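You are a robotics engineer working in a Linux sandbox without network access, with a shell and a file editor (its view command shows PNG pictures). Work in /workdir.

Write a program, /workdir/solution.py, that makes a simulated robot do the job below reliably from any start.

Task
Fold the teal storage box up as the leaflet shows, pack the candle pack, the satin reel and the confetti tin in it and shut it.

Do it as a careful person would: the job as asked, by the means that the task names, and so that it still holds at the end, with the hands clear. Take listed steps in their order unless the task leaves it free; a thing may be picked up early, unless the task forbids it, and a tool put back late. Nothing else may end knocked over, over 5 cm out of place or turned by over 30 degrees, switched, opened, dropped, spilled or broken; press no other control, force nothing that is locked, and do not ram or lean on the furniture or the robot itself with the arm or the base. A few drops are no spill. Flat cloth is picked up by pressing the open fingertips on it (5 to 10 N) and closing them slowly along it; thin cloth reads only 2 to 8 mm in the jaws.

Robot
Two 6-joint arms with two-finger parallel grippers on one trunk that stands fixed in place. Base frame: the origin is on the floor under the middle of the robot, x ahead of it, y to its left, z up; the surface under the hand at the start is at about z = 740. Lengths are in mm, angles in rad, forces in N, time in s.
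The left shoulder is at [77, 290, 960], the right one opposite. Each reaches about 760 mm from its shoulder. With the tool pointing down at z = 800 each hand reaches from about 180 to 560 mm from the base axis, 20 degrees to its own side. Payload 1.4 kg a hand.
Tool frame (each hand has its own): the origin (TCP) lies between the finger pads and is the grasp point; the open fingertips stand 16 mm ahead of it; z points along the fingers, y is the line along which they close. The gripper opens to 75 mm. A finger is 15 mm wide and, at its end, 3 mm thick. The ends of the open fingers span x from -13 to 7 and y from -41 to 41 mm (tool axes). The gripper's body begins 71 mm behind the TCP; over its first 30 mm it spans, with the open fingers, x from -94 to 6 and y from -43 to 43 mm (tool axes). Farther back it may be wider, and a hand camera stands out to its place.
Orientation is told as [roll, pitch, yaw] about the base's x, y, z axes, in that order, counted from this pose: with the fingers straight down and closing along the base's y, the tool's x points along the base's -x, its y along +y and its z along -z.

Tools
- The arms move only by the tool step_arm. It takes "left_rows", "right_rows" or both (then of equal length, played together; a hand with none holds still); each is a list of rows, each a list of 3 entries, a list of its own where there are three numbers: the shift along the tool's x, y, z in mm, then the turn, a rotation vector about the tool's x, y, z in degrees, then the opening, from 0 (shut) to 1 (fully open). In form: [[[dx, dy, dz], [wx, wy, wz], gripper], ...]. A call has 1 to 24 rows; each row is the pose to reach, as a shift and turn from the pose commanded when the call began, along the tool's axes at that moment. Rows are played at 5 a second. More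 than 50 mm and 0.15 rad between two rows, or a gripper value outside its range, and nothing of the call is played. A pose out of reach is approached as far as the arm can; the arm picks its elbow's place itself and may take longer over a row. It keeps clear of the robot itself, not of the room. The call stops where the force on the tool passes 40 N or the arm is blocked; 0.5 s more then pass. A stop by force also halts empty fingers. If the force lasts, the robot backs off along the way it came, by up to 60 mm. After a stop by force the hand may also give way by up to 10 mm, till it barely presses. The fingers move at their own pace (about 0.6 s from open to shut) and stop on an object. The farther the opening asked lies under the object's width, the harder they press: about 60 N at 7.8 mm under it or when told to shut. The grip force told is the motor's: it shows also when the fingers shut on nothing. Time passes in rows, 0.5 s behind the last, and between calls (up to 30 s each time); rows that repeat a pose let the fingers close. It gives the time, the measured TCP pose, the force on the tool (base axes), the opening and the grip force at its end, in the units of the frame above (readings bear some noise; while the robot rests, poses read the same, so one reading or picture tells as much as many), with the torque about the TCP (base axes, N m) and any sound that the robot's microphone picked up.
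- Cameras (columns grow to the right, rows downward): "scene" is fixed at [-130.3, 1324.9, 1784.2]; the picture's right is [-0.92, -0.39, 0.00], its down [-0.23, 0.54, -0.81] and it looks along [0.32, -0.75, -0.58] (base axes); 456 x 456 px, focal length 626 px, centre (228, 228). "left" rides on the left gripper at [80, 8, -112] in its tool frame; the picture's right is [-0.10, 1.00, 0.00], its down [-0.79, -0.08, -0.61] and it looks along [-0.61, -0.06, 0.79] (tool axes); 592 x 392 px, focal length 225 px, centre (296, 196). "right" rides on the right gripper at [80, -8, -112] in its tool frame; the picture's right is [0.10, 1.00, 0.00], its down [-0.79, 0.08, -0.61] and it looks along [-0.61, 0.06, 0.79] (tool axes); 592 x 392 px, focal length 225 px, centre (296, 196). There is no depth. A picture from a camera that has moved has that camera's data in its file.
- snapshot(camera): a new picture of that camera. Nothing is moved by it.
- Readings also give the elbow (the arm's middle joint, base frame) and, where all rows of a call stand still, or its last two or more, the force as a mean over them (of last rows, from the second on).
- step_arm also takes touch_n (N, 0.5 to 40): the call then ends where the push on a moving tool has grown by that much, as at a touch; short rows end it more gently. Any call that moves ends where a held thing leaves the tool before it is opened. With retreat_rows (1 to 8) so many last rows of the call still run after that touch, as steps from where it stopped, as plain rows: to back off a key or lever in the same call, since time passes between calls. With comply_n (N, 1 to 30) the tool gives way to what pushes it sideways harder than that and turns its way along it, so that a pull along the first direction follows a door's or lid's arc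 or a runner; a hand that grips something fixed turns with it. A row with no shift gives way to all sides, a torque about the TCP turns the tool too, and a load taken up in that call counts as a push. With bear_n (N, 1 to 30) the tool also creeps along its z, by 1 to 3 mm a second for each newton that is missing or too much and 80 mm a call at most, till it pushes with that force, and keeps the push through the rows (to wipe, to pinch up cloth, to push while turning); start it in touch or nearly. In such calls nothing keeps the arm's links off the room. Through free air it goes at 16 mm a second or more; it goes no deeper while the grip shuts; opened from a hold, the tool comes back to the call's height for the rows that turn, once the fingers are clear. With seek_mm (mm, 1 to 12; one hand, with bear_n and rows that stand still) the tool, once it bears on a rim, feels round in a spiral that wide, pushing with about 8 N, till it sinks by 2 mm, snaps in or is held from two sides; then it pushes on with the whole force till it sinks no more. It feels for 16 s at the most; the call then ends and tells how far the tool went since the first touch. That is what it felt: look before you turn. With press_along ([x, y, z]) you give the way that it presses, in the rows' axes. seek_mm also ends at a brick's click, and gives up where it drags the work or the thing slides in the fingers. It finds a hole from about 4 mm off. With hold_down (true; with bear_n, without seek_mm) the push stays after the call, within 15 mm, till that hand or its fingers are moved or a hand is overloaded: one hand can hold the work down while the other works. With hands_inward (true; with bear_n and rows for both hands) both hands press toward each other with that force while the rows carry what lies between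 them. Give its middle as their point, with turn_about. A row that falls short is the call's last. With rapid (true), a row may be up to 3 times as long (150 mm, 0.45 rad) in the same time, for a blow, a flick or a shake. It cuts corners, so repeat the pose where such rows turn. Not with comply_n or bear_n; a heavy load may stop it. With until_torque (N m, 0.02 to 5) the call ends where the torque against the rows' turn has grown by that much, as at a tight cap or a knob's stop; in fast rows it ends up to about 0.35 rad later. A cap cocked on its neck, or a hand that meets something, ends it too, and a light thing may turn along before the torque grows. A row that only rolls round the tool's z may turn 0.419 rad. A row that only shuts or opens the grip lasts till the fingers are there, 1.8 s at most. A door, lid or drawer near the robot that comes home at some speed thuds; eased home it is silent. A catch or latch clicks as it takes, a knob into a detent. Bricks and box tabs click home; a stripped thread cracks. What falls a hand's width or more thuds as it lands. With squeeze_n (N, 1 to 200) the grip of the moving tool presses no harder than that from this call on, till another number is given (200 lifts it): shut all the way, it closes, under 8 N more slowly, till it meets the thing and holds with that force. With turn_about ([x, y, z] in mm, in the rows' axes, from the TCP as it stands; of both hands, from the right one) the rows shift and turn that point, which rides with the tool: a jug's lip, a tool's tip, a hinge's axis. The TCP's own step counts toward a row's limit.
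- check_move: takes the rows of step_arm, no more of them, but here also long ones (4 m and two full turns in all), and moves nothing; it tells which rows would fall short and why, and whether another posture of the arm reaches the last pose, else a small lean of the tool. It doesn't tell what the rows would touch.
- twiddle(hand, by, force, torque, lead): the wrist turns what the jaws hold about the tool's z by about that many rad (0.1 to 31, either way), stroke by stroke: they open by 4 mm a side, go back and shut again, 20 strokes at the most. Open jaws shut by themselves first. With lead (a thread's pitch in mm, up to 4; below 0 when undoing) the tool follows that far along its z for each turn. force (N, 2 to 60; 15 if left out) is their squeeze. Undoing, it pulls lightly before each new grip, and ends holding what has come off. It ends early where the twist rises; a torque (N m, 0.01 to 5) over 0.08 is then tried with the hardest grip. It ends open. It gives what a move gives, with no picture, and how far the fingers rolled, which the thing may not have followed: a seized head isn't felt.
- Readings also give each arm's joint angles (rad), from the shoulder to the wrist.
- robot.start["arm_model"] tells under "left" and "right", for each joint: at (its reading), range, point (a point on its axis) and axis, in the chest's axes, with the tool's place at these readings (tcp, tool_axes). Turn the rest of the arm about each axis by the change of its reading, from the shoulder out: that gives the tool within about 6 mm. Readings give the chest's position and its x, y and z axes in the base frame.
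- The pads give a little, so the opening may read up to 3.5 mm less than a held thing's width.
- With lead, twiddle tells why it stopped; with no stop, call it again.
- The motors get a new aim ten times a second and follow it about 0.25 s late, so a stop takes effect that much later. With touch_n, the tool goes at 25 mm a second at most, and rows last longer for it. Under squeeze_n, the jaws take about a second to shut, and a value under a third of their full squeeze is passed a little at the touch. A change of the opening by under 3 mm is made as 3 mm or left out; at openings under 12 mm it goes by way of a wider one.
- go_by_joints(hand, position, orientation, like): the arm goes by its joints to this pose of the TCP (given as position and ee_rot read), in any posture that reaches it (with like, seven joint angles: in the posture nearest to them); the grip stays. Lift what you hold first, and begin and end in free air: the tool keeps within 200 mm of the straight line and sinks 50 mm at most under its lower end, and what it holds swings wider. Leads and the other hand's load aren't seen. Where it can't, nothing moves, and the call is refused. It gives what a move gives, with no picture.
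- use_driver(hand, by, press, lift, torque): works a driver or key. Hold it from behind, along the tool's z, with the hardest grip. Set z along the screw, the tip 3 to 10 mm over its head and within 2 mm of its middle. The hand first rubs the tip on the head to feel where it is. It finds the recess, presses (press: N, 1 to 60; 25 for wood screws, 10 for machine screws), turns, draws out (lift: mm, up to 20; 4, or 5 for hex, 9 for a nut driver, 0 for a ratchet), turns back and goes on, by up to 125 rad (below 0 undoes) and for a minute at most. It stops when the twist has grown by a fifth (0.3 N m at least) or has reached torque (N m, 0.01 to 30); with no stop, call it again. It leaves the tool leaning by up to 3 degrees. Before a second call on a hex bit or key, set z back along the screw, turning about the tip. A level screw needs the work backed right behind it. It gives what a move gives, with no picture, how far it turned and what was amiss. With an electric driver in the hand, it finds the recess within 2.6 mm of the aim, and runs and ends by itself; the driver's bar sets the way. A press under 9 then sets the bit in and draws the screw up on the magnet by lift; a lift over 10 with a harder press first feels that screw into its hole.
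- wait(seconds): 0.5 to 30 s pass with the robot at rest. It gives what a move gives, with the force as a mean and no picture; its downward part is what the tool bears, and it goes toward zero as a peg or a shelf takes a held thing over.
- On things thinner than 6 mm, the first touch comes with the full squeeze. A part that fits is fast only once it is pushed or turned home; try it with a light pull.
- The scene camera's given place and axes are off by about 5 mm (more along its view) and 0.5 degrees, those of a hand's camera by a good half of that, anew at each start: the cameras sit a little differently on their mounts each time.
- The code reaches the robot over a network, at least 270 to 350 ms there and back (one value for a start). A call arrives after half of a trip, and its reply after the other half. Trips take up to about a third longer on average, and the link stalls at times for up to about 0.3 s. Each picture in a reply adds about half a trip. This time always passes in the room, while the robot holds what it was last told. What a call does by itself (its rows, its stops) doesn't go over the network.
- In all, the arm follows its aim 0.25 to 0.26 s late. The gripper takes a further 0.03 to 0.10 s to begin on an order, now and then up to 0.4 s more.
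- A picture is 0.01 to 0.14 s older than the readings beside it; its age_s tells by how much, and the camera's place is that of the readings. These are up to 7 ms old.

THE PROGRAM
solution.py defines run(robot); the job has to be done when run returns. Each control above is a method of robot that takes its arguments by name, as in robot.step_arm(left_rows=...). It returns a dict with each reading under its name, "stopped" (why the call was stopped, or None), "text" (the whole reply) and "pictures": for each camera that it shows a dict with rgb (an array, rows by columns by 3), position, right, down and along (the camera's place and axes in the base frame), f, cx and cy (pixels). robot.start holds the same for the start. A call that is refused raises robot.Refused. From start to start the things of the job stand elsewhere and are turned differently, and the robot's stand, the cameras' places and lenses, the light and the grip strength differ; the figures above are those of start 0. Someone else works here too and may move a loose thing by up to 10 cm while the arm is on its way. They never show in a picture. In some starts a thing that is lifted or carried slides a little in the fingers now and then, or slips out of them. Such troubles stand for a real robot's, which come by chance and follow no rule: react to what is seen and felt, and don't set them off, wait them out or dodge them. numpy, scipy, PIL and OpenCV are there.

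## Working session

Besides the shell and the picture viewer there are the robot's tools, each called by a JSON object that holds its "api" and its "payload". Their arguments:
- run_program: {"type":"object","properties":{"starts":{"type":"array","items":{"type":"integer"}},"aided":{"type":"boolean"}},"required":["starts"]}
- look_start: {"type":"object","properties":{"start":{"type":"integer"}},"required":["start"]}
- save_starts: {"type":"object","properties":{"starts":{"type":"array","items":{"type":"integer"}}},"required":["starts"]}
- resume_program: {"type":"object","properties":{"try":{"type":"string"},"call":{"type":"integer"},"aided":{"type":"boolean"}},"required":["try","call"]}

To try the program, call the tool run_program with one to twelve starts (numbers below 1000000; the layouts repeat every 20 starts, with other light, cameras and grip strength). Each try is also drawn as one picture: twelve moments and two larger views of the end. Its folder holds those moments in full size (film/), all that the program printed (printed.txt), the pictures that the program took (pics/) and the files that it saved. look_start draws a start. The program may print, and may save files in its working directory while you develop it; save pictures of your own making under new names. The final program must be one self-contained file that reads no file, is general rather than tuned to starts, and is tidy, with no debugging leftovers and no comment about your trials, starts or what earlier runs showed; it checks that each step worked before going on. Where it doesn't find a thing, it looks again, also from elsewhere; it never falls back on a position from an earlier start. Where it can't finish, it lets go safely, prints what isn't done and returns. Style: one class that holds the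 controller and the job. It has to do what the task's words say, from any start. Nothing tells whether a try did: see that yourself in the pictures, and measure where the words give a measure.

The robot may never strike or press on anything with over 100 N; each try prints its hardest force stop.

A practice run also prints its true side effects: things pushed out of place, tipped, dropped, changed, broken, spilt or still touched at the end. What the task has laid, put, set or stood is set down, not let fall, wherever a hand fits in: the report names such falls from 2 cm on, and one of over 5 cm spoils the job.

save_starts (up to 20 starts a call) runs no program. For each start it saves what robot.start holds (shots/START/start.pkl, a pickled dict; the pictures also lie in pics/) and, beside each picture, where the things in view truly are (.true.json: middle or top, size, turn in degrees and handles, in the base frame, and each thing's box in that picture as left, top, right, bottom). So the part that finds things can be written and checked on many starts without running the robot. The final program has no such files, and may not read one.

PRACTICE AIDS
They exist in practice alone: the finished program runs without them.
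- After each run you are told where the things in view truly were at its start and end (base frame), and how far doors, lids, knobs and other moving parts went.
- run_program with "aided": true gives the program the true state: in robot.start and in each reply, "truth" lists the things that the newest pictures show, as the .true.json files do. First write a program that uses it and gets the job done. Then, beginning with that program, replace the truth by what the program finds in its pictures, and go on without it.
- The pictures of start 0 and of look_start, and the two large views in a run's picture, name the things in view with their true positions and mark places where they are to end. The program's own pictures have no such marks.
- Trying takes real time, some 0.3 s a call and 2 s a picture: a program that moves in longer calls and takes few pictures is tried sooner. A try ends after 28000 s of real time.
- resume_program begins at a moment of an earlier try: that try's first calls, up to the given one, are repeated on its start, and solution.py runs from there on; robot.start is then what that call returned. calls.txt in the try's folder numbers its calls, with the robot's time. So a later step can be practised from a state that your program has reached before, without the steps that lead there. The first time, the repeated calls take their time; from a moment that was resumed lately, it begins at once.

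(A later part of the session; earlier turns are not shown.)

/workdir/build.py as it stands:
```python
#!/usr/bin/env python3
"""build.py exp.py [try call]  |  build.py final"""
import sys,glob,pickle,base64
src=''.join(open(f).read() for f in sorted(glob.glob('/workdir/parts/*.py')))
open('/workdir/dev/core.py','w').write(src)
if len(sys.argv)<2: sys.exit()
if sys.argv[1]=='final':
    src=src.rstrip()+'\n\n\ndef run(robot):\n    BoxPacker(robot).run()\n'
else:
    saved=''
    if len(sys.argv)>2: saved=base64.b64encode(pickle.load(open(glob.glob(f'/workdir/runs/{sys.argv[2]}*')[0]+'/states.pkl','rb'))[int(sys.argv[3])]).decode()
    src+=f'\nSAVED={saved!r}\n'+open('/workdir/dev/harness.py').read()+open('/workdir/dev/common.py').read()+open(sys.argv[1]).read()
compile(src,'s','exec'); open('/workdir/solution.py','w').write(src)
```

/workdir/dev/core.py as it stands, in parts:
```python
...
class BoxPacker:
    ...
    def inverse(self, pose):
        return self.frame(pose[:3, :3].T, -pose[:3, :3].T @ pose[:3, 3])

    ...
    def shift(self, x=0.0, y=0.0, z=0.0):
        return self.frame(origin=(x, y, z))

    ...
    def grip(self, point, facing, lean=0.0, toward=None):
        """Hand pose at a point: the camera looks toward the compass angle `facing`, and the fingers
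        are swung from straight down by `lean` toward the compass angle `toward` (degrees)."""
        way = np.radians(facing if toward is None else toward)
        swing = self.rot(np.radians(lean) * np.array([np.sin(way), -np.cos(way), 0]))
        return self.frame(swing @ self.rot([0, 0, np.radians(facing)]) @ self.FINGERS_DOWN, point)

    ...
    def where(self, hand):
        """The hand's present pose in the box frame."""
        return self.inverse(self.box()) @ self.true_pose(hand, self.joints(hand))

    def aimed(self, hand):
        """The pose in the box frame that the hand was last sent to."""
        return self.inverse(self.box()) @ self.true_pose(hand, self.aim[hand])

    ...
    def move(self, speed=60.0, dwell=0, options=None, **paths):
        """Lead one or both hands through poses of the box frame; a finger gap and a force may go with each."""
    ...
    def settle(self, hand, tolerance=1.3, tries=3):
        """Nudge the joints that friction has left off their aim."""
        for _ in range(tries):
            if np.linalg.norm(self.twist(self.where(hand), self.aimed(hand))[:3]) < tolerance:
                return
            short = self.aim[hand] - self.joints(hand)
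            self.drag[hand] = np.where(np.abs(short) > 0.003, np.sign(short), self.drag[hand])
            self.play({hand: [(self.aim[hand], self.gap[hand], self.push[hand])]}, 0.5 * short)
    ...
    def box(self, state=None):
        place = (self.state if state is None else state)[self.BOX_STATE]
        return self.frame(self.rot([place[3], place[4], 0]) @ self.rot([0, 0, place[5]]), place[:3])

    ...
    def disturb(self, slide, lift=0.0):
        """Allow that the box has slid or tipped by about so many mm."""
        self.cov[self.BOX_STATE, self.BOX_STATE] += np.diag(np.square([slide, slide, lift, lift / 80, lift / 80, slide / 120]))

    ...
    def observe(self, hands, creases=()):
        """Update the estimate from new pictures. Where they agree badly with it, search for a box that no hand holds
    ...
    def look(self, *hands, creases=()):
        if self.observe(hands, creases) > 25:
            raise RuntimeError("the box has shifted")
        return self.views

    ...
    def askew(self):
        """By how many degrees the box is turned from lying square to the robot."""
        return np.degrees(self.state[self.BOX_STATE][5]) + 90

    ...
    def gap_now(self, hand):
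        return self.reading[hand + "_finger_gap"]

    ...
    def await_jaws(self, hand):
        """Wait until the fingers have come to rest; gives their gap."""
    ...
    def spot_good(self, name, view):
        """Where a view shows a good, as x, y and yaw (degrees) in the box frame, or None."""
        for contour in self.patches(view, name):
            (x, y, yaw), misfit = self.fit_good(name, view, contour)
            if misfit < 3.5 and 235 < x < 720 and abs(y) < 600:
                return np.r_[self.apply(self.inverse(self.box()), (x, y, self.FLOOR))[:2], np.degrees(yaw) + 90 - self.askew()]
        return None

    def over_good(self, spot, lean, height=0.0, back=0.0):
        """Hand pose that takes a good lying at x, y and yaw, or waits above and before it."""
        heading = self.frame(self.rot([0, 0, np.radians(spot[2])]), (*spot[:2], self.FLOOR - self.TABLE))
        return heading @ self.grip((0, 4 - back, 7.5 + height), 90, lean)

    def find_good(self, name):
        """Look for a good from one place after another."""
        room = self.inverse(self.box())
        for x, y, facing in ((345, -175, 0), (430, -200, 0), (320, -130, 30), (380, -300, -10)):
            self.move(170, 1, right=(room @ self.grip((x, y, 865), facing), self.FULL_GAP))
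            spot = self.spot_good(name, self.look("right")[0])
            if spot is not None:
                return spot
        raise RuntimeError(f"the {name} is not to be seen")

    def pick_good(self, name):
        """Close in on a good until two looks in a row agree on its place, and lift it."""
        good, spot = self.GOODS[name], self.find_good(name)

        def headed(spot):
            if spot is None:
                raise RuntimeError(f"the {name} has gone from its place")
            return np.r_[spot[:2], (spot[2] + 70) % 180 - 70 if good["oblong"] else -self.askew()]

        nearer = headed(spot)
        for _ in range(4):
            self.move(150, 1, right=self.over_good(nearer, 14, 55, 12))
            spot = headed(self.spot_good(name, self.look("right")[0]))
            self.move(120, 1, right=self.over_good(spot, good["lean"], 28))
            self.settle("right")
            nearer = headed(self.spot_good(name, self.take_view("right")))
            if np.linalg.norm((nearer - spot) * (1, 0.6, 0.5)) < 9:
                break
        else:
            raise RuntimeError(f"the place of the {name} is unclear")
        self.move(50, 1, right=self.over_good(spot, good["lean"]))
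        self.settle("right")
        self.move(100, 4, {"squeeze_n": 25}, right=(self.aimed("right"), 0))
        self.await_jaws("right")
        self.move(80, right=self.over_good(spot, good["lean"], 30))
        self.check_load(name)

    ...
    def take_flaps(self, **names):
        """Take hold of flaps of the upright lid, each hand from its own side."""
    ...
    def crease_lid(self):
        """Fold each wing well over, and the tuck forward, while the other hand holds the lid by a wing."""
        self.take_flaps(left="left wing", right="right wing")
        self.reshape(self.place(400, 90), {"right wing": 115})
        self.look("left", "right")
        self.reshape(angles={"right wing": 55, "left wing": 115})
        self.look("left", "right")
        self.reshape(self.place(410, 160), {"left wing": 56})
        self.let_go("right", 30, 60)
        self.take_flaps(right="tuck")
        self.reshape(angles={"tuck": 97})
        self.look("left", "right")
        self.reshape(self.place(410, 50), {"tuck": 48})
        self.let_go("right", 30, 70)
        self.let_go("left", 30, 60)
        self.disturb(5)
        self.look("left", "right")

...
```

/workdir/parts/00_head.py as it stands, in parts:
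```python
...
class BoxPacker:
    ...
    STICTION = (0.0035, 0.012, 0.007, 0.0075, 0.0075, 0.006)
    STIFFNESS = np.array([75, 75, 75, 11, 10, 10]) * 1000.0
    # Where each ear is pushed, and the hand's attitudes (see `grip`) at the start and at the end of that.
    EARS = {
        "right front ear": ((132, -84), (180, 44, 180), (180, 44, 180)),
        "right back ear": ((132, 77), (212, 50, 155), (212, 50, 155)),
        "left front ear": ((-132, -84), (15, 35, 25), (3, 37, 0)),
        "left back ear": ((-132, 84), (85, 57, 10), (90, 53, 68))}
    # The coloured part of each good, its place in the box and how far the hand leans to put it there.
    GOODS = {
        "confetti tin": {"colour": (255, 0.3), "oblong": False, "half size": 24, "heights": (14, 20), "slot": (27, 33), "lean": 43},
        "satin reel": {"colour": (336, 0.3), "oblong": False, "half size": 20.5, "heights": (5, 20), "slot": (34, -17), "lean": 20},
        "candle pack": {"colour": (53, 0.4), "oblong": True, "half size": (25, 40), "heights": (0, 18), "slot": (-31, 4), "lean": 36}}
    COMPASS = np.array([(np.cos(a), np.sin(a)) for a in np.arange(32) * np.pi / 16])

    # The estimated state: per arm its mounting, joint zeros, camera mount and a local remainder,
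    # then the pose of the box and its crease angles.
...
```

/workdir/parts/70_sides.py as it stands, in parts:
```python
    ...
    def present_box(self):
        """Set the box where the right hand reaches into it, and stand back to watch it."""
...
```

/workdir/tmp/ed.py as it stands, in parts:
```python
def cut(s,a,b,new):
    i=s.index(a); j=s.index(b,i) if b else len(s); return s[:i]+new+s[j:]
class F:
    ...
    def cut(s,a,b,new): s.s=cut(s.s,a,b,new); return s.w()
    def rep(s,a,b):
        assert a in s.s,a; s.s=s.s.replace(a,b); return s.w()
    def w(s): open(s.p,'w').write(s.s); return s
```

```bash
cd /workdir; cat dev/harness.py dev/hooks.py; cat tmp/ed.py; cat L L2 L3; ./S 092; ./S 094
```

```text
import pickle, base64, time, traceback
np.set_printoptions(precision=1, suppress=True, linewidth=200)
TRUE = {'front':'front wall','back':'back wall','lid':'lid','tuck':'tuck flap'}
for _s in ('left ','right '):
    TRUE.update({_s+'front ear':_s+'front ear',_s+'back ear':_s+'back ear',_s+'outer':_s+'outer wall',_s+'top':_s+'wall top',_s+'inner':_s+'inner wall',_s+'wing':_s+'lid wing'})
def short(n):
    n=n.replace('teal storage box ','')
    return {'front wall':'F','back wall':'B','front':'F','back':'B','lid':'lid','tuck':'tuck'}.get(n) or ('tuck' if n.split()[0] not in('left','right') else n[0].upper()+{'front ear':'fe','back ear':'be','outer wall':'o','outer':'o','wall top':'t','top':'t','inner wall':'i','inner':'i','lid wing':'w','wing':'w'}[n.split(' ',1)[1]])
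STATIC=('robot','reading','plan','panels','index','carried','hinge_axes','hinge_points','rim_points','rim_normals','rim_owner','rim_beyond','logf','states','views','shots','frozen','troubles','first','last','tries','edge_distance')
class Spy:
    def __init__(s,robot,dev): s._r=robot; s._d=dev; s.start=robot.start; s.Refused=robot.Refused
    def __getattr__(s,name):
        def call(**k):
            d=s._d
            if name!='step_arm': d.keep()
            r=getattr(s._r,name)(**k); d.calls+=1
            if name=='snapshot':
                d.truth=r.get('truth') or []
            extra=[l for l in r['text'].split('\n') if not l.startswith(('left_','right_','time_s','chest','taken')) and 'joints allow' not in l and 'stops so far' not in l]
            if extra or r['stopped']: d.log('!!',[e[:110] for e in extra])
            return r
        return call
class Dev(BoxPacker):
    def __init__(s,robot):
        s.logf=open('log.txt','w'); s.states={}; s.views=[]; s.shots=[]; s.frozen=set(); s.first=s.last=None; s.tries=3; s.troubles=(RuntimeError,robot.Refused); s.calls=0; s.truth=robot.start.get('truth') or []
        if SAVED:
            s.build_blank(); s.holding={}; s.__dict__.update(pickle.loads(base64.b64decode(SAVED))); s.reading=s.last_reading
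        else: super().__init__(robot)
        s.robot=Spy(robot,s)
    def keep(s):
        if s.calls in s.frozen: return
        s.last_reading={k:v for k,v in s.reading.items() if k not in('pictures','truth')}
        s.states[s.calls]=pickle.dumps({k:v for k,v in s.__dict__.items() if k not in STATIC})
    def play(s,*a,**k):
        s.keep(); return super().play(*a,**k)
    def step(s,*a,**k):
        r=super().step(*a,**k); s.keep(); return r
    def log(s,*a): print('[%d]'%s.calls,*a,file=s.logf,flush=True)
    def tr(s):
        o=[]
        for t in s.truth:
            if t['name']=='teal storage box': o.insert(0,'box %d,%d,%d y%d t%d'%(*t['centre'],t['yaw'],t['tilt']))
            elif 'now' in t and abs(t['now'])>=1: o.append('%s=%d'%(short(t['name']),t['now']))
        return ' '.join(o[:1]+sorted(o[1:]))
    def goods(s):
        for t in s.truth:
            if t['name']=='teal storage box': s.truebox=s.frame(s.rot([0,0,np.radians(t['yaw'])]),np.subtract(t['centre'],(0,0,1.4)))
        B=s.inverse(getattr(s,'truebox',s.box()))
        return ' '.join('%s %s y%d t%d'%(t['name'][:6],s.apply(B,t['centre']),t['yaw'],t['tilt']) for t in s.truth if t['name'] in s.GOODS)
    def est(s):
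        b=s.state[s.BOX_STATE]
        return 'box %.0f,%.0f,%.0f y%.0f t%.0f '%(b[0],b[1],b[2]+1.4,np.degrees(b[5]),np.degrees(np.hypot(b[3],b[4])))+' '.join(sorted('%s=%.0f'%(short(n),s.angle(n)) for n in list(s.panels)[1:] if abs(s.angle(n))>=1))
    def hs(s,h):
        w=s.where(h)[:3,3]
        return '%s %.0f,%.0f,%.0f off %.0f,%.0f,%.0f g%.1f'%(h[0],*w,*(w-s.aimed(h)[:3,3]),s.reading[h+'_finger_gap'])
    def take_view(s,hand,picture=None):
        v=super().take_view(hand,picture); v['call']=s.calls
        s.shots.append(dict(call=s.calls,hand=hand,pic={k:v[k] for k in('rgb','position','right','down','along','f','cx','cy')},truth=s.truth))
        return v
    def draw(s,v):
        im=cv2.resize((255*(v['rgb'][...,::-1]/255.)**0.75).astype('u1'),None,fx=2,fy=2,interpolation=cv2.INTER_CUBIC)
        m=s.edge_model(v,s.state); f=s.find_edges(v,m,1.5+.5*m['scale'])[1]
        for p,g in zip(m['pixels'],f): cv2.circle(im,tuple(np.round(p*2+.5).astype(int).tolist()),1,(0,255,255) if g else (0,0,255),-1)
        cv2.imwrite('v%03d.jpg'%v['call'],cv2.rotate(im,cv2.ROTATE_180))
    def observe(s,hands,creases=()):
        m=super().observe(hands,creases); vs=s.views
        s.truth=list({t['name']:t for v in s.shots[-len(vs):] for t in v['truth']}.values())
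        for v in vs: s.draw(v)
        s.log(s.caller(),'LOOK',*['%s%d/%d'%(v['hand'][0],*s.support(v)) for v in vs],'m%.0f'%(100*s.mismatch(vs,s.state)),'MOVED %.0f'%m if m else '',s.cmp())
        return m
    def cmp(s):
        b=s.state[s.BOX_STATE]; o=['box %.0f,%.0f y%.0f'%(b[0],b[1],np.degrees(b[5]))]; T={}
        for t in s.truth:
            if t['name']=='teal storage box': o.append('(%+.0f%+.0f%+.0f y%+.0f)'%(*(t['centre']-b[:3]-(0,0,1.4)),t['yaw']-np.degrees(b[5])))
            elif 'now' in t: T[short(t['name'])]=t['now']
        said=s.__dict__.setdefault('said',{})
        for n in list(s.panels)[1:]:
            k=short(n); e=s.angle(n); t=T.get(k)
            if t is not None and abs(t-e)>(1.2 if k in "FB" else 2.5): o.append('%s=%.0f(T%.0f)'%(k,e,t)); said[k]=None
            elif said.get(k,0) is None or abs(said.get(k,0)-e)>2.5: o.append('%s=%.0f%s'%(k,e,'?'*(t is None))); said[k]=e
        return ' '.join(o)
    def caller(s):
        import sys
        f=sys._getframe(2)
        while f.f_code.co_name in('look','move','<genexpr>'): f=f.f_back
        return f.f_code.co_name
    def move(s,speed=60.0,dwell=0,options=None,**p):
        super().move(speed,dwell,options,**p)
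        s.log(' ',s.caller(),' | '.join(s.hs(h) for h in p))
    def spot_good(s,n,v):
        r=super().spot_good(n,v); s.log('SPOT',n,r,'|T',s.goods()); return r
    def attempt(s,name,step,tries=3):
        if s.first and s.first not in name or s.last=='done': return True
        s.first=None; s.keep(); s.frozen.add(s.calls); s.log('STEP',name)
        if s.last and s.last in name: s.last='done'
        def logged():
            try: step()
            except s.troubles as e:
                s.log('FAIL',e,[f.name for f in traceback.extract_tb(e.__traceback__)][1:]); s.keep(); s.frozen.add(s.calls); s.tries-=1
                if s.tries<=0: raise StopIteration
                raise
        return super().attempt(name,logged,tries)
    def go(s,first=None,last=None,tries=3):
        s.first,s.last,s.tries=first,last,tries
        try: s.run(); s.log('FINISHED')
        except StopIteration: pass
    def peek(s,*hands,tag='',box=False):
        """picture, with the truth taken over"""
        T={}
        vs=[]
        for h in hands:
            if h=='scene':
                r=s.robot.snapshot(camera=h); cv2.imwrite('v%03d.jpg'%s.calls,cv2.resize(r['pictures'][h]['rgb'][...,::-1],None,fx=1.72,fy=1.72,interpolation=cv2.INTER_CUBIC))
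            else: vs.append(s.take_view(h))
            T.update({t['name']:t for t in s.truth})
        s.truth=list(T.values()); names={short(n):n for n in list(s.panels)[1:]}
        for t in s.truth:
            if 'now' in t: s.expect(names[short(t['name'])],t['now'],0.5)
            elif box and t['name']=='teal storage box':
                b=s.state[s.BOX_STATE]; now=np.array([*t['centre'][:2],np.radians(t['yaw'])])
                if not hasattr(s,'boxoff'): s.boxoff=b[[0,1,5]]-now
                b[[0,1,5]]=now+s.boxoff
        for v in vs: s.draw(v)
        s.log(tag,s.tr(),'|',' | '.join(s.hs(h) for h in hands if h!='scene'))
def run(robot):
    d=Dev(robot)
    try: experiment(d)
    except Exception: d.log(' / '.join(l.strip()[:150] for l in traceback.format_exc().split('\n')[3:] if l.strip() and l.strip()[0] not in '~^' and 'File' not in l))
    d.keep(); d.log('end',d.reading['time_s'],'cpu',round(time.process_time()))
    pickle.dump(d.states,open('states.pkl','wb')); pickle.dump(d.shots,open('views.pkl','wb'))
def _aj(s,hand):
    g=BoxPacker.await_jaws(s,hand); s.log('jaws',s.hs(hand)); return g
Dev.await_jaws=_aj
def _aj(s,hand):
    g=BoxPacker.await_jaws(s,hand); s.log('jaws',s.hs(hand)); return g
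Dev.await_jaws=_aj
def led(d, x, z, lean, gap, force=(0, 0), side=1):
    attitude = d.rot([0, np.radians(lean) * side, 0]) @ d.grip((0, 0, 0), 90, 31)[:3, :3]
    return (d.frame(attitude, (x * side, -4, z)) @ d.shift(y=-side * gap / 2), gap, np.array([force[0] * side, 0, force[1]]))
Dev.lim={}
Dev.clicks=0
def tilt(d,h):
    w=d.where(h); return 'tilt %.1f yaw %.1f'%(np.degrees(np.arcsin(w[2,1])),np.degrees(np.arcsin(w[1,1])))
def ang(d,tag,side='left'):
    T={}
    for h in ('left','right'):
        d.robot.snapshot(camera=h); T.update({short(t['name']):t['now'] for t in d.truth if 'now' in t})
    k=side[0].upper(); o,t,i=[T.get(k+x,np.nan) for x in 'oti']; a=np.radians(np.cumsum([o,t,i]))
    d.log(tag,'o%.1f t%.1f i%.1f'%(o,t,i),'edge x%.1f z%.1f'%(93.5+np.cos(a)@[61,6.8,61.9],1.4+np.sin(a)@[61,6.8,61.9]),*['%s%.1f'%(n,T[n]) for n in ('F','B',k+'fe',k+'be') if n in T],d.hs(side),tilt(d,side),'N%.0f'%d.reading[side+'_gripper_force'])
def _ls(s,hand):
    ang(s,'ROLLED',hand); BoxPacker.lock_side(s,hand)
Dev.lock_side=_ls
def _rs(s,hand):
    c=s.commanded[hand]; BoxPacker.resync(s,hand)
    if c is not s.commanded[hand]: s.log('RESYNC Error',hand)
Dev.resync=_rs
def cut(s,a,b,new):
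    i=s.index(a); j=s.index(b,i) if b else len(s); return s[:i]+new+s[j:]
class F:
    def __init__(s,n):
        import glob; s.p=glob.glob(f'/workdir/parts/{n}*')[0]; s.s=open(s.p).read()
    def cut(s,a,b,new): s.s=cut(s.s,a,b,new); return s.w()
    def rep(s,a,b):
        assert a in s.s,a; s.s=s.s.replace(a,b); return s.w()
    def w(s): open(s.p,'w').write(s.s); return s
#!/bin/bash
n=$(basename $(ls -d /workdir/runs/${1}* | tail -1) | cut -d_ -f1); for d in /workdir/runs/${n}_*; do echo $d; cat $d/log.txt; done
#!/bin/bash
/workdir/L ${1:-0} | sed -E 's/ [LR](be|fe|i|o|t)=[0-9]+//g' | cut -c1-230 | tail -${N:-40}
#!/bin/bash
/workdir/L ${1:-0} | grep -v "jaws\|experiment r" | sed -E 's/ [LR](be|fe|i|o|t)=[0-9]+(\(T[0-9]+\))?//g; s/LOOK.*\(.[0-9]+.[0-9]+.[0-9]+ y.[0-9]\)//; s/ +creep//; s/^\[[0-9]+\]//' | cut -c1-70 | tr '\n' ' ' | sed 's/SQ/\nSQ/g'
092_start10: [0][12][60][90][107][162][184][213][220][245][265][289][316][325][336] shut the lid
[345] FINISHED
[345] end 636.4 cpu 33
092_start11: [0][12][49][79][96][134][156][185][192] pack the confetti tin
[49] pinch_front LOOK l165/199 r316/428 m2 MOVED 9 box 397,148 y-60 (-4-4+1 y-0) F=67(T69)
[210] stow_good LOOK l66/159 r169/257 m6 MOVED 84 box 403,173 y-95 (-4-3-0 y-0)
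[210] FAIL the box has shifted ['stow_good', 'look']
[235] stow_good LOOK l101/189 m9 MOVED 30 box 423,196 y-93 (-3-2-0 y-1)
[235] FAIL the box has shifted ['stow_good', 'look']
[235] end 430.1 cpu 24
092_start12: [0][12][40][70][87][138][160][189][196][219][242][267][294][303][314] shut the lid
[223] pick_good LOOK r55/63 m8 MOVED 9 box 401,91 y-96 (-7+3-0 y+7)
[323] FINISHED
[323] end 588.6 cpu 28
092_start13: [0][12][41][71][88][126][148][177][184][217][238][263][290][299][310] shut the lid
[319] FAIL the lid is not down ['press_lid']
[336] FAIL the lid is not down ['press_lid']
[336] end 622.5 cpu 32
092_start14: [0][12][41][71][88][128][150][179][186][208][233][259][286][295][306] shut the lid
[315] FINISHED
[315] end 572.6 cpu 27
092_start15: [0][12][50][80][97][138][160][189][196][221][247][275][302][311][322] shut the lid
[331] FINISHED
[331] end 597.8 cpu 29
092_start16: [0][12][48][78][95] fold the left ears in
[48] pinch_front LOOK l149/200 r349/505 m2 MOVED 8 box 417,118 y-109 (+1-1+1 y-0) F=68
[196] FAIL the back wall does not follow its ear ['fold_left_ears', 'hold_ears']
[263] FAIL the right ears are not both held ['fold_left_ears', 'hold_ears']
[263] end 406.6 cpu 27
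092_start17: [0][12][72][102][119][159][180][209][216][240][262][285][312][321][332] shut the lid
[16] !! ['stopped in row 2 (left hand): the force on the tool passed its limit at 40 N (the readings are from after the ']
[16] FAIL a move fell short: stopped in row 2 (left hand): the force on the tool passed its limit at 40 N (the readings are from after the stop); the commanded pose is now the measured one ['raise_fro
[244] pick_good LOOK r54/65 m9 MOVED 12 box 407,97 y-96 (-13-2-0 y+6)
[341] FINISHED
[341] end 649.1 cpu 35
092_start18: [0][12][41][71][88][128][150][179][186][209][234][260][287][296][307] shut the lid
[41] pinch_front LOOK l178/217 r300/438 m3 MOVED 8 box 397,161 y-84 (+6+1+1 y-0) F=68
[316] FINISHED
[316] end 570.6 cpu 29
092_start19: [0][12][50][80][97][150][172][201][208][231][257][283][310][319][330] shut the lid
[50] pinch_front LOOK l152/184 r359/514 m2 MOVED 5 box 410,141 y-100 (+6-1+1 y-1) F=68
[261] pick_good LOOK r14/14 m2 MOVED 2 box 393,86 y-88 (+5+2-0 y-1)
[339] FINISHED
[339] end 622.2 cpu 32
094_start16:  
[122] end 225.1 cpu 3
```

```bash
cd /workdir/tmp && cat > e100.py <<'EOF'
from ed import F
f=F('80')
f.cut('    def find_good','    def pick_good','''    def find_good(self, name):
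        """Look for a good from one place after another, and last into the box."""
        room = self.inverse(self.box())
        outlooks = [room @ self.grip((x, y, 865), facing)
                    for x, y, facing in ((345, -175, 0), (430, -200, 0), (380, -300, -10), (320, -130, 30))]
        for outlook in outlooks + [self.over_good((0, -45, 0), 12, 85)]:
            self.move(170, 1, right=(outlook, self.FULL_GAP))
            spot = self.spot_good(name, self.look("right")[0])
            if spot is not None:
                return spot
        raise RuntimeError(f"the {name} is not to be seen")

''')
f.cut('    def pick_good','        def headed','''    def pick_good(self, name, spot):
        """Close in on a good until two looks in a row agree on its place, and lift it.

        Gives that place and how much higher than usual the good is held, so as not to pinch the tray's rim with it.
        """
        good = self.GOODS[name]

''')
f.cut('''        self.move(50, 1, right=self.over_good(spot, good["lean"]))''',None,'''        for higher in (0, 5, 9):
            self.move(50, 1, right=self.over_good(spot, good["lean"], higher))
            self.settle("right")
            self.move(100, 4, {"squeeze_n": 25}, right=(self.aimed("right"), 0))
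            if self.await_jaws("right") < good["gap"] + 1.6:
                break
            self.move(80, 2, right=(self.aimed("right"), self.FULL_GAP))
        self.move(80, right=self.over_good(spot, good["lean"], 30))
        self.check_load(name)
        return spot, higher

    def check_load(self, name):
        if not 38 < self.gap_now("right") < 56:
            raise RuntimeError(f"the {name} is not in the hand")

    def set_down(self, pose):
        """Lower the held good until it bears on what is under it, and open the fingers a little."""
        self.move(30, 1, right=[self.shift(z=3) @ pose, (self.shift(z=-1) @ pose, 0, np.array([0, 0, -2.0]))])
        self.move(40, 3, right=(self.aimed("right"), self.gap_now("right") + 9))
        self.move(90, 0, {"squeeze_n": 200}, right=self.shift(z=25) @ pose)

    def stow_good(self, name):
        """Fetch a good and set it down on its place in the box, or else back where it was."""
        def over(x, y, height):
            return self.over_good((x, y, 0), lean, height + higher)

        (x, y), lean, entry = self.GOODS[name]["slot"], self.GOODS[name]["lean"], -24
        self.keep_box_ready()
        spot = self.find_good(name)
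        if abs(spot[0]) < 80 and abs(spot[1]) < 50:
            self.move(150, right=self.over_good((215, entry, 0), lean, 90))
            return
        spot, higher = self.pick_good(name, spot)
        source = self.box() @ self.over_good(spot, lean, higher)
        try:
            self.disturb(3)
            self.observe(["left"])
            self.move(130, right=[over(215, entry, 36), over(140, entry, 80)])
            self.check_load(name)
            self.move(110, 1, right=over(x, entry, 78))
            self.check_load(name)
            self.observe(self.HANDS)
            self.move(60, right=[over(x, np.clip(y - 9, -22, 8), 68), over(x, min(y - 9, 12), 35), over(x, min(y - 9, 20), 6)])
        except self.troubles:
            self.check_load(name)
            source, pose = self.inverse(self.box()) @ source, self.where("right")
            self.move(100, right=[self.shift(z=90 - pose[2, 3]) @ pose, self.shift(z=80) @ source, self.shift(z=10) @ source])
            self.set_down(source)
            raise
        self.set_down(over(x, y, 0))
        self.move(120, right=[over(x, entry, 80), over(215, entry - 10, 90)])
''')
h=F('00')
h.cut('    # The coloured part','    COMPASS','''    # The coloured part of each good, the fingers' gap on it, its place in the box and how far the hand leans to put it there.
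    GOODS = {
        "confetti tin": {"colour": (255, 0.3), "oblong": False, "half size": 24, "heights": (14, 20),
                         "gap": 46.6, "slot": (27, 33), "lean": 43},
        "satin reel": {"colour": (336, 0.3), "oblong": False, "half size": 20.5, "heights": (5, 20),
                       "gap": 46.6, "slot": (34, -17), "lean": 20},
        "candle pack": {"colour": (53, 0.4), "oblong": True, "half size": (25, 40), "heights": (0, 18),
                        "gap": 48.8, "slot": (-31, 4), "lean": 36}}
''')
s=F('70')
s.s+='''
    def keep_box_ready(self):
        if np.linalg.norm(self.box()[:2, 3] - (390, 90)) > 40 or abs(self.askew()) > 15:
            self.present_box()
'''; s.w()
F('85').rep('''        self.take_flaps(left="left wing", right="right wing")''','''        self.keep_box_ready()
        self.take_flaps(left="left wing", right="right wing")''')
EOF
python3 e100.py; cd ..; grep -h "left the tool" runs/09*/log.txt | cut -c1-150 | head; ./B "d.go(first='confetti',last='confetti',tries=2)" 092_start11 192
```

```text
(no output)
```

{"api": "resume_program", "payload": {"try": "092_start11", "call": 192, "aided": true}}

```text
start 11: the program ran to its end; ended at 409 s after 25 calls; force stops 0; side effects: none; picture: runs/095_start11/film.png
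truly, at the start (base frame, mm): teal storage box middle [378.0, 137.0, 741.0], turned -60.0 degrees; candle pack middle [542.0, -170.0, 753.0], turned -91.0 degrees; teal storage box inside top [381.0, 139.0, 743.0], turned -60.0 degrees; satin reel middle [447.0, -164.0, 754.0], turned -104.0 degrees; confetti tin middle [367.0, -159.0, 754.0], turned -84.0 degrees; teal storage box front wall middle [303.0, 93.0, 741.0], turned to 0.0 degrees (shut 90.0, open 0.0); parts tray middle [462.0, -165.0, 745.0], turned -94.0 degrees; teal storage box right front ear middle [362.0, -6.0, 741.0], turned to -0.0 degrees (shut 90.0, open 0.0); teal storage box left front ear middle [246.0, 193.0, 741.0], turned to -0.0 degrees (shut 90.0, open 0.0); teal storage box right outer wall middle [440.0, 29.0, 741.0], turned to -0.0 degrees (shut 90.0, open 0.0); teal storage box left outer wall middle [316.0, 244.0, 741.0], turned to -0.0 degrees (shut 90.0, open 0.0); teal storage box back wall middle [453.0, 180.0, 741.0], turned to -0.0 degrees (shut 90.0, open 0.0); teal storage box right wall top middle [457.0, 0.0, 741.0], turned to 0.0 degrees (shut 90.0, open 0.0); teal storage box right inner wall middle [474.0, -29.0, 741.0], turned to 0.0 degrees (shut 90.0, open 0.0); teal storage box left wall top middle [299.0, 273.0, 741.0], turned to 0.0 degrees (shut 90.0, open 0.0); teal storage box right back ear middle [510.0, 80.0, 741.0], turned to 0.0 degrees (shut 90.0, open 0.0)
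truly, at the end (base frame, mm): teal storage box middle [389.0, 89.0, 741.0], turned -90.0 degrees; candle pack middle [542.0, -170.0, 753.0], turned -90.0 degrees; satin reel middle [448.0, -165.0, 754.0], turned -103.0 degrees; confetti tin middle [418.0, 62.0, 753.0], turned -80.0 degrees; teal storage box right wall top middle [388.0, -1.0, 803.0], turned to 79.8 degrees (shut 90.0, open 0.0); teal storage box right lid wing middle [446.0, -16.0, 858.0], turned to 0.2 degrees (shut 90.0, open 0.0); teal storage box right outer wall middle [388.0, -4.0, 772.0], turned to 89.6 degrees (shut 90.0, open 0.0); teal storage box right inner wall middle [388.0, 3.0, 774.0], turned to 99.4 degrees (shut 90.0, open 0.0); teal storage box left lid wing middle [448.0, 193.0, 858.0], turned to 0.1 degrees (shut 90.0, open 0.0); parts tray middle [463.0, -166.0, 745.0], turned -93.0 degrees; teal storage box left wall top middle [389.0, 179.0, 803.0], turned to 80.1 degrees (shut 90.0, open 0.0); teal storage box left outer wall middle [389.0, 183.0, 772.0], turned to 89.6 degrees (shut 90.0, open 0.0); teal storage box left inner wall middle [389.0, 176.0, 774.0], turned to 99.1 degrees (shut 90.0, open 0.0); teal storage box left back ear middle [421.0, 179.0, 771.0], turned to 89.5 degrees (shut 90.0, open 0.0); teal storage box front wall middle [332.0, 90.0, 772.0], turned to 89.1 degrees (shut 90.0, open 0.0); teal storage box lid middle [447.0, 89.0, 857.0], turned to -0.3 degrees (shut 90.0, open 0.0)
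truly, parts that move: teal storage box front wall turns from 90 (shut) to 0 (open) degrees: 0 at the start, 0 to 124 on the way, 89.1 at the end; teal storage box right front ear turns from 90 (shut) to 0 (open) degrees: -0 at the start, -0 to 159.1 on the way, 89.5 at the end; teal storage box left front ear turns from 90 (shut) to 0 (open) degrees: -0 at the start, -0.4 to 157.4 on the way, 89.5 at the end; teal storage box right outer wall turns from 90 (shut) to 0 (open) degrees: -0 at the start, -0.2 to 90.4 on the way, 89.6 at the end; teal storage box left outer wall turns from 90 (shut) to 0 (open) degrees: -0 at the start, -0 to 90.5 on the way, 89.6 at the end; teal storage box back wall turns from 90 (shut) to 0 (open) degrees: -0 at the start, -0.1 to 89.1 on the way, 89.1 at the end; teal storage box right wall top turns from 90 (shut) to 0 (open) degrees: 0 at the start, 0 to 98.7 on the way, 79.8 at the end; teal storage box right inner wall turns from 90 (shut) to 0 (open) degrees: 0 at the start, 0 to 110.5 on the way, 99.4 at the end
The box is folded, packed and shut.
```

```bash
cd /workdir; ./L2
```

```text
/workdir/runs/095_start11
[192] STEP pack the confetti tin
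[193]   find_good r 265,-49,125 off -1,-0,0 g75.0
[194] find_good LOOK r162/260 m5  box 393,90 y-90 (-4-1-0 y+0)
[194] SPOT confetti tin [212.8 -19.9  78.6] |T candle [259.  153.   13.4] y-91 t0 satin  [253.   58.   14.4] y-104 t0 confet [210.  -21.   14.4] y-79 t0
[195]   pick_good r 211,-28,68 off -2,-0,2 g75.0
[196] pick_good LOOK r123/174 m3  box 393,91 y-90 (-4-2-0 y+0)
[196] SPOT confetti tin [212.7 -19.1 113.7] |T candle [259.  153.   13.4] y-91 t0 satin  [253.   58.   14.4] y-104 t0 confet [210.  -21.   14.4] y-79 t0
[197]   pick_good r 213,-16,39 off 0,-1,0 g75.0
[198] SPOT confetti tin [212.6 -15.2 100.4] |T candle [259.  153.   13.4] y-91 t0 satin  [253.   58.   14.4] y-104 t0 confet [210.  -21.   14.4] y-79 t0
[199]   pick_good r 214,-18,10 off 1,-3,-1 g75.0
[201]   pick_good r 211,-16,11 off -1,-1,0 g50.0
[202] jaws r 211,-16,11 off -1,-1,0 g50.0
[203]   pick_good r 212,-15,11 off -1,0,0 g74.6
[204]   pick_good r 213,-16,15 off 0,-1,-1 g74.6
[205]   pick_good r 214,-15,17 off 1,-0,1 g46.1
[206] jaws r 214,-15,17 off 1,-0,1 g46.1
[207]   pick_good r 215,-16,40 off 3,-1,-1 g46.1
[208] stow_good LOOK l71/139 m4  box 392,90 y-90 (-3-1-0 y+0)
[209]   stow_good r 141,-21,93 off 1,-1,-3 g46.1
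[210]   stow_good r 28,-22,93 off 1,-2,-1 g46.1
[212] stow_good LOOK l75/140 r234/290 m3  box 392,91 y-90 (-3-2-0 y+0) B=88(T89)
[213]   stow_good r 27,23,23 off 0,-1,1 g46.1
[214]   set_down r 31,33,14 off 4,-4,-1 g46.1
[215]   set_down r 29,34,15 off 2,-3,-0 g55.1
[216]   set_down r 28,35,37 off 1,-2,-4 g55.1
[217]   stow_good r 214,-30,107 off -1,-0,1 g55.1
[217] FINISHED
[217] end 409.3 cpu 2
```

```bash
cd /workdir; ./build.py final; wc solution.py; python3 -m pyflakes solution.py 2>&1 | head
```

```text
 1406  8870 78606 solution.py
python3.13: No module named pyflakes
```

{"api": "run_program", "payload": {"starts": [20,21,22,23,24,25,26,27,28,29]}}

```text
start 20: the program ran to its end; ended at 622 s after 338 calls; force stops 0; side effects: none; picture: runs/096_start20/film.png
truly, at the start (base frame, mm): teal storage box middle [388.0, 138.0, 741.0], turned -102.0 degrees; candle pack middle [543.0, -152.0, 753.0], turned -80.0 degrees; teal storage box inside top [392.0, 137.0, 743.0], turned -102.0 degrees; satin reel middle [448.0, -162.0, 754.0], turned -93.0 degrees; confetti tin middle [369.0, -172.0, 754.0], turned -73.0 degrees; teal storage box right front ear middle [280.0, 44.0, 741.0], turned to -0.0 degrees (shut 90.0, open 0.0); teal storage box front wall middle [303.0, 156.0, 741.0], turned to 0.0 degrees (shut 90.0, open 0.0); teal storage box right outer wall middle [361.0, 16.0, 741.0], turned to -0.0 degrees (shut 90.0, open 0.0); teal storage box right wall top middle [354.0, -17.0, 741.0], turned to 0.0 degrees (shut 90.0, open 0.0); teal storage box right inner wall middle [347.0, -49.0, 741.0], turned to 0.0 degrees (shut 90.0, open 0.0); teal storage box left front ear middle [329.0, 268.0, 741.0], turned to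 -0.0 degrees (shut 90.0, open 0.0); teal storage box right back ear middle [447.0, 7.0, 741.0], turned to 0.0 degrees (shut 90.0, open 0.0); teal storage box back wall middle [473.0, 119.0, 741.0], turned to -0.0 degrees (shut 90.0, open 0.0); teal storage box left outer wall middle [414.0, 259.0, 741.0], turned to -0.0 degrees (shut 90.0, open 0.0); teal storage box left wall top middle [421.0, 292.0, 741.0], turned to 0.0 degrees (shut 90.0, open 0.0); teal storage box left back ear middle [496.0, 232.0, 741.0], turned to 0.0 degrees (shut 90.0, open 0.0)
truly, at the end (base frame, mm): teal storage box left wall top middle [390.0, 137.0, 803.0], turned to 80.0 degrees (shut 90.0, open 0.0); parts tray middle [463.0, -161.0, 745.0], turned -83.0 degrees; teal storage box left outer wall middle [390.0, 140.0, 772.0], turned to 89.6 degrees (shut 90.0, open 0.0); teal storage box left inner wall middle [390.0, 133.0, 774.0], turned to 99.3 degrees (shut 90.0, open 0.0); teal storage box right wall top middle [393.0, -44.0, 803.0], turned to 80.0 degrees (shut 90.0, open 0.0); teal storage box right outer wall middle [393.0, -47.0, 772.0], turned to 89.6 degrees (shut 90.0, open 0.0); teal storage box right inner wall middle [393.0, -40.0, 774.0], turned to 99.2 degrees (shut 90.0, open 0.0); teal storage box lid middle [392.0, 46.0, 800.0], turned to 91.2 degrees (shut 90.0, open 0.0); teal storage box front wall middle [335.0, 45.0, 772.0], turned to 89.2 degrees (shut 90.0, open 0.0); dusting rag middle [779.0, -235.0, 752.0], its own corners [[701.0, -207.0, 745.0], [701.0, -272.0, 741.0], [839.0, -344.0, 741.0], [894.0, -219.0, 742.0]], 32% lying open
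truly, parts that move: teal storage box right front ear turns from 90 (shut) to 0 (open) degrees: -0 at the start, -0 to 159.2 on the way, 89.5 at the end; teal storage box front wall turns from 90 (shut) to 0 (open) degrees: 0 at the start, 0 to 124.3 on the way, 89.2 at the end; teal storage box right outer wall turns from 90 (shut) to 0 (open) degrees: -0 at the start, -0 to 90.4 on the way, 89.6 at the end; teal storage box right wall top turns from 90 (shut) to 0 (open) degrees: 0 at the start, -0.1 to 98.6 on the way, 80 at the end; teal storage box right inner wall turns from 90 (shut) to 0 (open) degrees: 0 at the start, -0.1 to 111.4 on the way, 99.2 at the end; teal storage box left front ear turns from 90 (shut) to 0 (open) degrees: -0 at the start, -0.4 to 164.2 on the way, 89.5 at the end; teal storage box right back ear turns from 90 (shut) to 0 (open) degrees: 0 at the start, -5.8 to 152.9 on the way, 89.5 at the end; teal storage box back wall turns from 90 (shut) to 0 (open) degrees: -0 at the start, -0.1 to 91.3 on the way, 91.2 at the end
The box is folded, packed and shut.

start 21: the program ran to its end; ended at 470 s after 261 calls; force stops 0; side effects: none; picture: runs/096_start21/film.png
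truly, at the start (base frame, mm): teal storage box middle [397.0, 155.0, 741.0], turned -90.0 degrees; candle pack middle [538.0, -166.0, 753.0], turned -87.0 degrees; teal storage box inside top [401.0, 155.0, 743.0], turned -90.0 degrees; satin reel middle [443.0, -166.0, 754.0], turned -100.0 degrees; confetti tin middle [363.0, -166.0, 754.0], turned -80.0 degrees; teal storage box front wall middle [311.0, 156.0, 741.0], turned to 0.0 degrees (shut 90.0, open 0.0); teal storage box left front ear middle [312.0, 271.0, 741.0], turned to -0.0 degrees (shut 90.0, open 0.0); teal storage box left outer wall middle [398.0, 279.0, 741.0], turned to -0.0 degrees (shut 90.0, open 0.0); parts tray middle [458.0, -166.0, 745.0], turned -90.0 degrees; teal storage box back wall middle [485.0, 155.0, 741.0], turned to -0.0 degrees (shut 90.0, open 0.0); teal storage box left wall top middle [398.0, 313.0, 741.0], turned to 0.0 degrees (shut 90.0, open 0.0); teal storage box right front ear middle [311.0, 41.0, 741.0], turned to -0.0 degrees (shut 90.0, open 0.0); teal storage box left back ear middle [484.0, 270.0, 741.0], turned to 0.0 degrees (shut 90.0, open 0.0); teal storage box right outer wall middle [397.0, 31.0, 741.0], turned to -0.0 degrees (shut 90.0, open 0.0); teal storage box right inner wall middle [396.0, -36.0, 741.0], turned to 0.0 degrees (shut 90.0, open 0.0); teal storage box left inner wall middle [398.0, 346.0, 741.0], turned to 0.0 degrees (shut 90.0, open 0.0)
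truly, at the end (base frame, mm): teal storage box middle [397.0, 169.0, 741.0], turned -92.0 degrees; candle pack middle [538.0, -166.0, 753.0], turned -87.0 degrees; teal storage box inside top [401.0, 169.0, 743.0], turned -92.0 degrees; satin reel middle [443.0, -166.0, 754.0], turned -100.0 degrees; confetti tin middle [363.0, -166.0, 754.0], turned -80.0 degrees; teal storage box left wall top middle [403.0, 301.0, 792.0], turned to 42.1 degrees (shut 90.0, open 0.0); teal storage box left inner wall middle [402.0, 273.0, 805.0], turned to 68.5 degrees (shut 90.0, open 0.0); parts tray middle [458.0, -166.0, 745.0], turned -90.0 degrees; teal storage box right inner wall middle [390.0, -22.0, 744.0], turned to 0.6 degrees (shut 90.0, open 0.0); teal storage box left lid wing middle [480.0, 270.0, 856.0], turned to -1.5 degrees (shut 90.0, open 0.0); teal storage box left outer wall middle [402.0, 282.0, 765.0], turned to 50.4 degrees (shut 90.0, open 0.0); teal storage box left front ear middle [358.0, 262.0, 778.0], turned to 88.0 degrees (shut 90.0, open 0.0); teal storage box left back ear middle [438.0, 258.0, 775.0], turned to 88.9 degrees (shut 90.0, open 0.0); teal storage box right wall top middle [391.0, 12.0, 742.0], turned to 0.9 degrees (shut 90.0, open 0.0); teal storage box right lid wing middle [471.0, 62.0, 856.0], turned to 0.1 degrees (shut 90.0, open 0.0); teal storage box right outer wall middle [392.0, 45.0, 742.0], turned to 0.7 degrees (shut 90.0, open 0.0)
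truly, parts that move: teal storage box front wall turns from 90 (shut) to 0 (open) degrees: 0 at the start, 0 to 124 on the way, 69.7 at the end; teal storage box left front ear turns from 90 (shut) to 0 (open) degrees: -0 at the start, -0.2 to 160.6 on the way, 88 at the end; teal storage box left outer wall turns from 90 (shut) to 0 (open) degrees: -0 at the start, -0 to 90.5 on the way, 50.4 at the end; teal storage box back wall turns from 90 (shut) to 0 (open) degrees: -0 at the start, -0 to 92.4 on the way, 79.6 at the end; teal storage box left wall top turns from 90 (shut) to 0 (open) degrees: 0 at the start, 0 to 72.1 on the way, 42.1 at the end; teal storage box right front ear turns from 90 (shut) to 0 (open) degrees: -0 at the start, -0 to 156.9 on the way, 87.5 at the end; teal storage box left back ear turns from 90 (shut) to 0 (open) degrees: 0 at the start, -0.8 to 157.5 on the way, 88.9 at the end; teal storage box right outer wall turns from 90 (shut) to 0 (open) degrees: -0 at the start, -0 to 11.4 on the way, 0.7 at the end
Trying to roll and lock the left wall: the left wall did not roll over the ears
Trying to roll and lock the left wall: the left wall did not roll over the ears
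Trying to roll and lock the left wall: the left wall did not roll over the ears
Not done: roll and lock the left wall; roll and lock the right wall; set the box ready; pack the confetti tin; pack the satin reel; pack the candle pack; crease the flaps of the lid; put the wings in; put the tuck in; shut the lid

start 22: the program ran to its end; ended at 692 s after 368 calls; force stops 0; side effects: none; picture: runs/096_start22/film.png
truly, at the start (base frame, mm): teal storage box middle [401.0, 170.0, 741.0], turned -90.0 degrees; candle pack middle [532.0, -176.0, 753.0], turned -81.0 degrees; teal storage box inside top [405.0, 170.0, 743.0], turned -90.0 degrees; satin reel middle [438.0, -186.0, 754.0], turned -94.0 degrees; confetti tin middle [358.0, -194.0, 754.0], turned -74.0 degrees; teal storage box right front ear middle [316.0, 55.0, 741.0], turned to -0.0 degrees (shut 90.0, open 0.0); teal storage box front wall middle [314.0, 170.0, 741.0], turned to 0.0 degrees (shut 90.0, open 0.0); parts tray middle [453.0, -185.0, 745.0], turned -84.0 degrees; teal storage box right outer wall middle [402.0, 46.0, 741.0], turned to -0.0 degrees (shut 90.0, open 0.0); teal storage box right wall top middle [402.0, 13.0, 741.0], turned to 0.0 degrees (shut 90.0, open 0.0); teal storage box right inner wall middle [402.0, -21.0, 741.0], turned to 0.0 degrees (shut 90.0, open 0.0); teal storage box left front ear middle [315.0, 285.0, 741.0], turned to -0.0 degrees (shut 90.0, open 0.0); teal storage box right back ear middle [487.0, 56.0, 741.0], turned to 0.0 degrees (shut 90.0, open 0.0); teal storage box back wall middle [488.0, 171.0, 741.0], turned to -0.0 degrees (shut 90.0, open 0.0); teal storage box left outer wall middle [400.0, 294.0, 741.0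], turned to -0.0 degrees (shut 90.0, open 0.0); teal storage box left wall top middle [400.0, 328.0, 741.0], turned to 0.0 degrees (shut 90.0, open 0.0)
truly, at the end (base frame, mm): teal storage box middle [407.0, 55.0, 741.0], turned -89.0 degrees; parts tray middle [453.0, -185.0, 745.0], turned -84.0 degrees; teal storage box left wall top middle [405.0, 145.0, 803.0], turned to 81.5 degrees (shut 90.0, open 0.0); teal storage box left lid wing middle [403.0, 137.0, 788.0], turned to 88.8 degrees (shut 90.0, open 0.0); teal storage box left outer wall middle [405.0, 148.0, 772.0], turned to 89.6 degrees (shut 90.0, open 0.0); teal storage box right wall top middle [409.0, -36.0, 803.0], turned to 79.9 degrees (shut 90.0, open 0.0); teal storage box right outer wall middle [409.0, -39.0, 772.0], turned to 89.6 degrees (shut 90.0, open 0.0); teal storage box right lid wing middle [407.0, -28.0, 788.0], turned to 88.8 degrees (shut 90.0, open 0.0); teal storage box lid middle [409.0, 55.0, 810.0], turned to 81.9 degrees (shut 90.0, open 0.0); teal storage box tuck flap middle [354.0, 53.0, 791.0], turned to 96.4 degrees (shut 90.0, open 0.0); teal storage box front wall middle [350.0, 53.0, 772.0], turned to 89.5 degrees (shut 90.0, open 0.0); dusting rag middle [779.0, -235.0, 752.0], its own corners [[701.0, -207.0, 745.0], [701.0, -272.0, 741.0], [839.0, -344.0, 741.0], [894.0, -219.0, 742.0]], 32% lying open; window rag middle [747.0, 475.0, 755.0], its own corners [[767.0, 506.0, 742.0], [808.0, 405.0, 775.0], [713.0, 375.0, 774.0], [669.0, 549.0, 744.0]], 37% lying open
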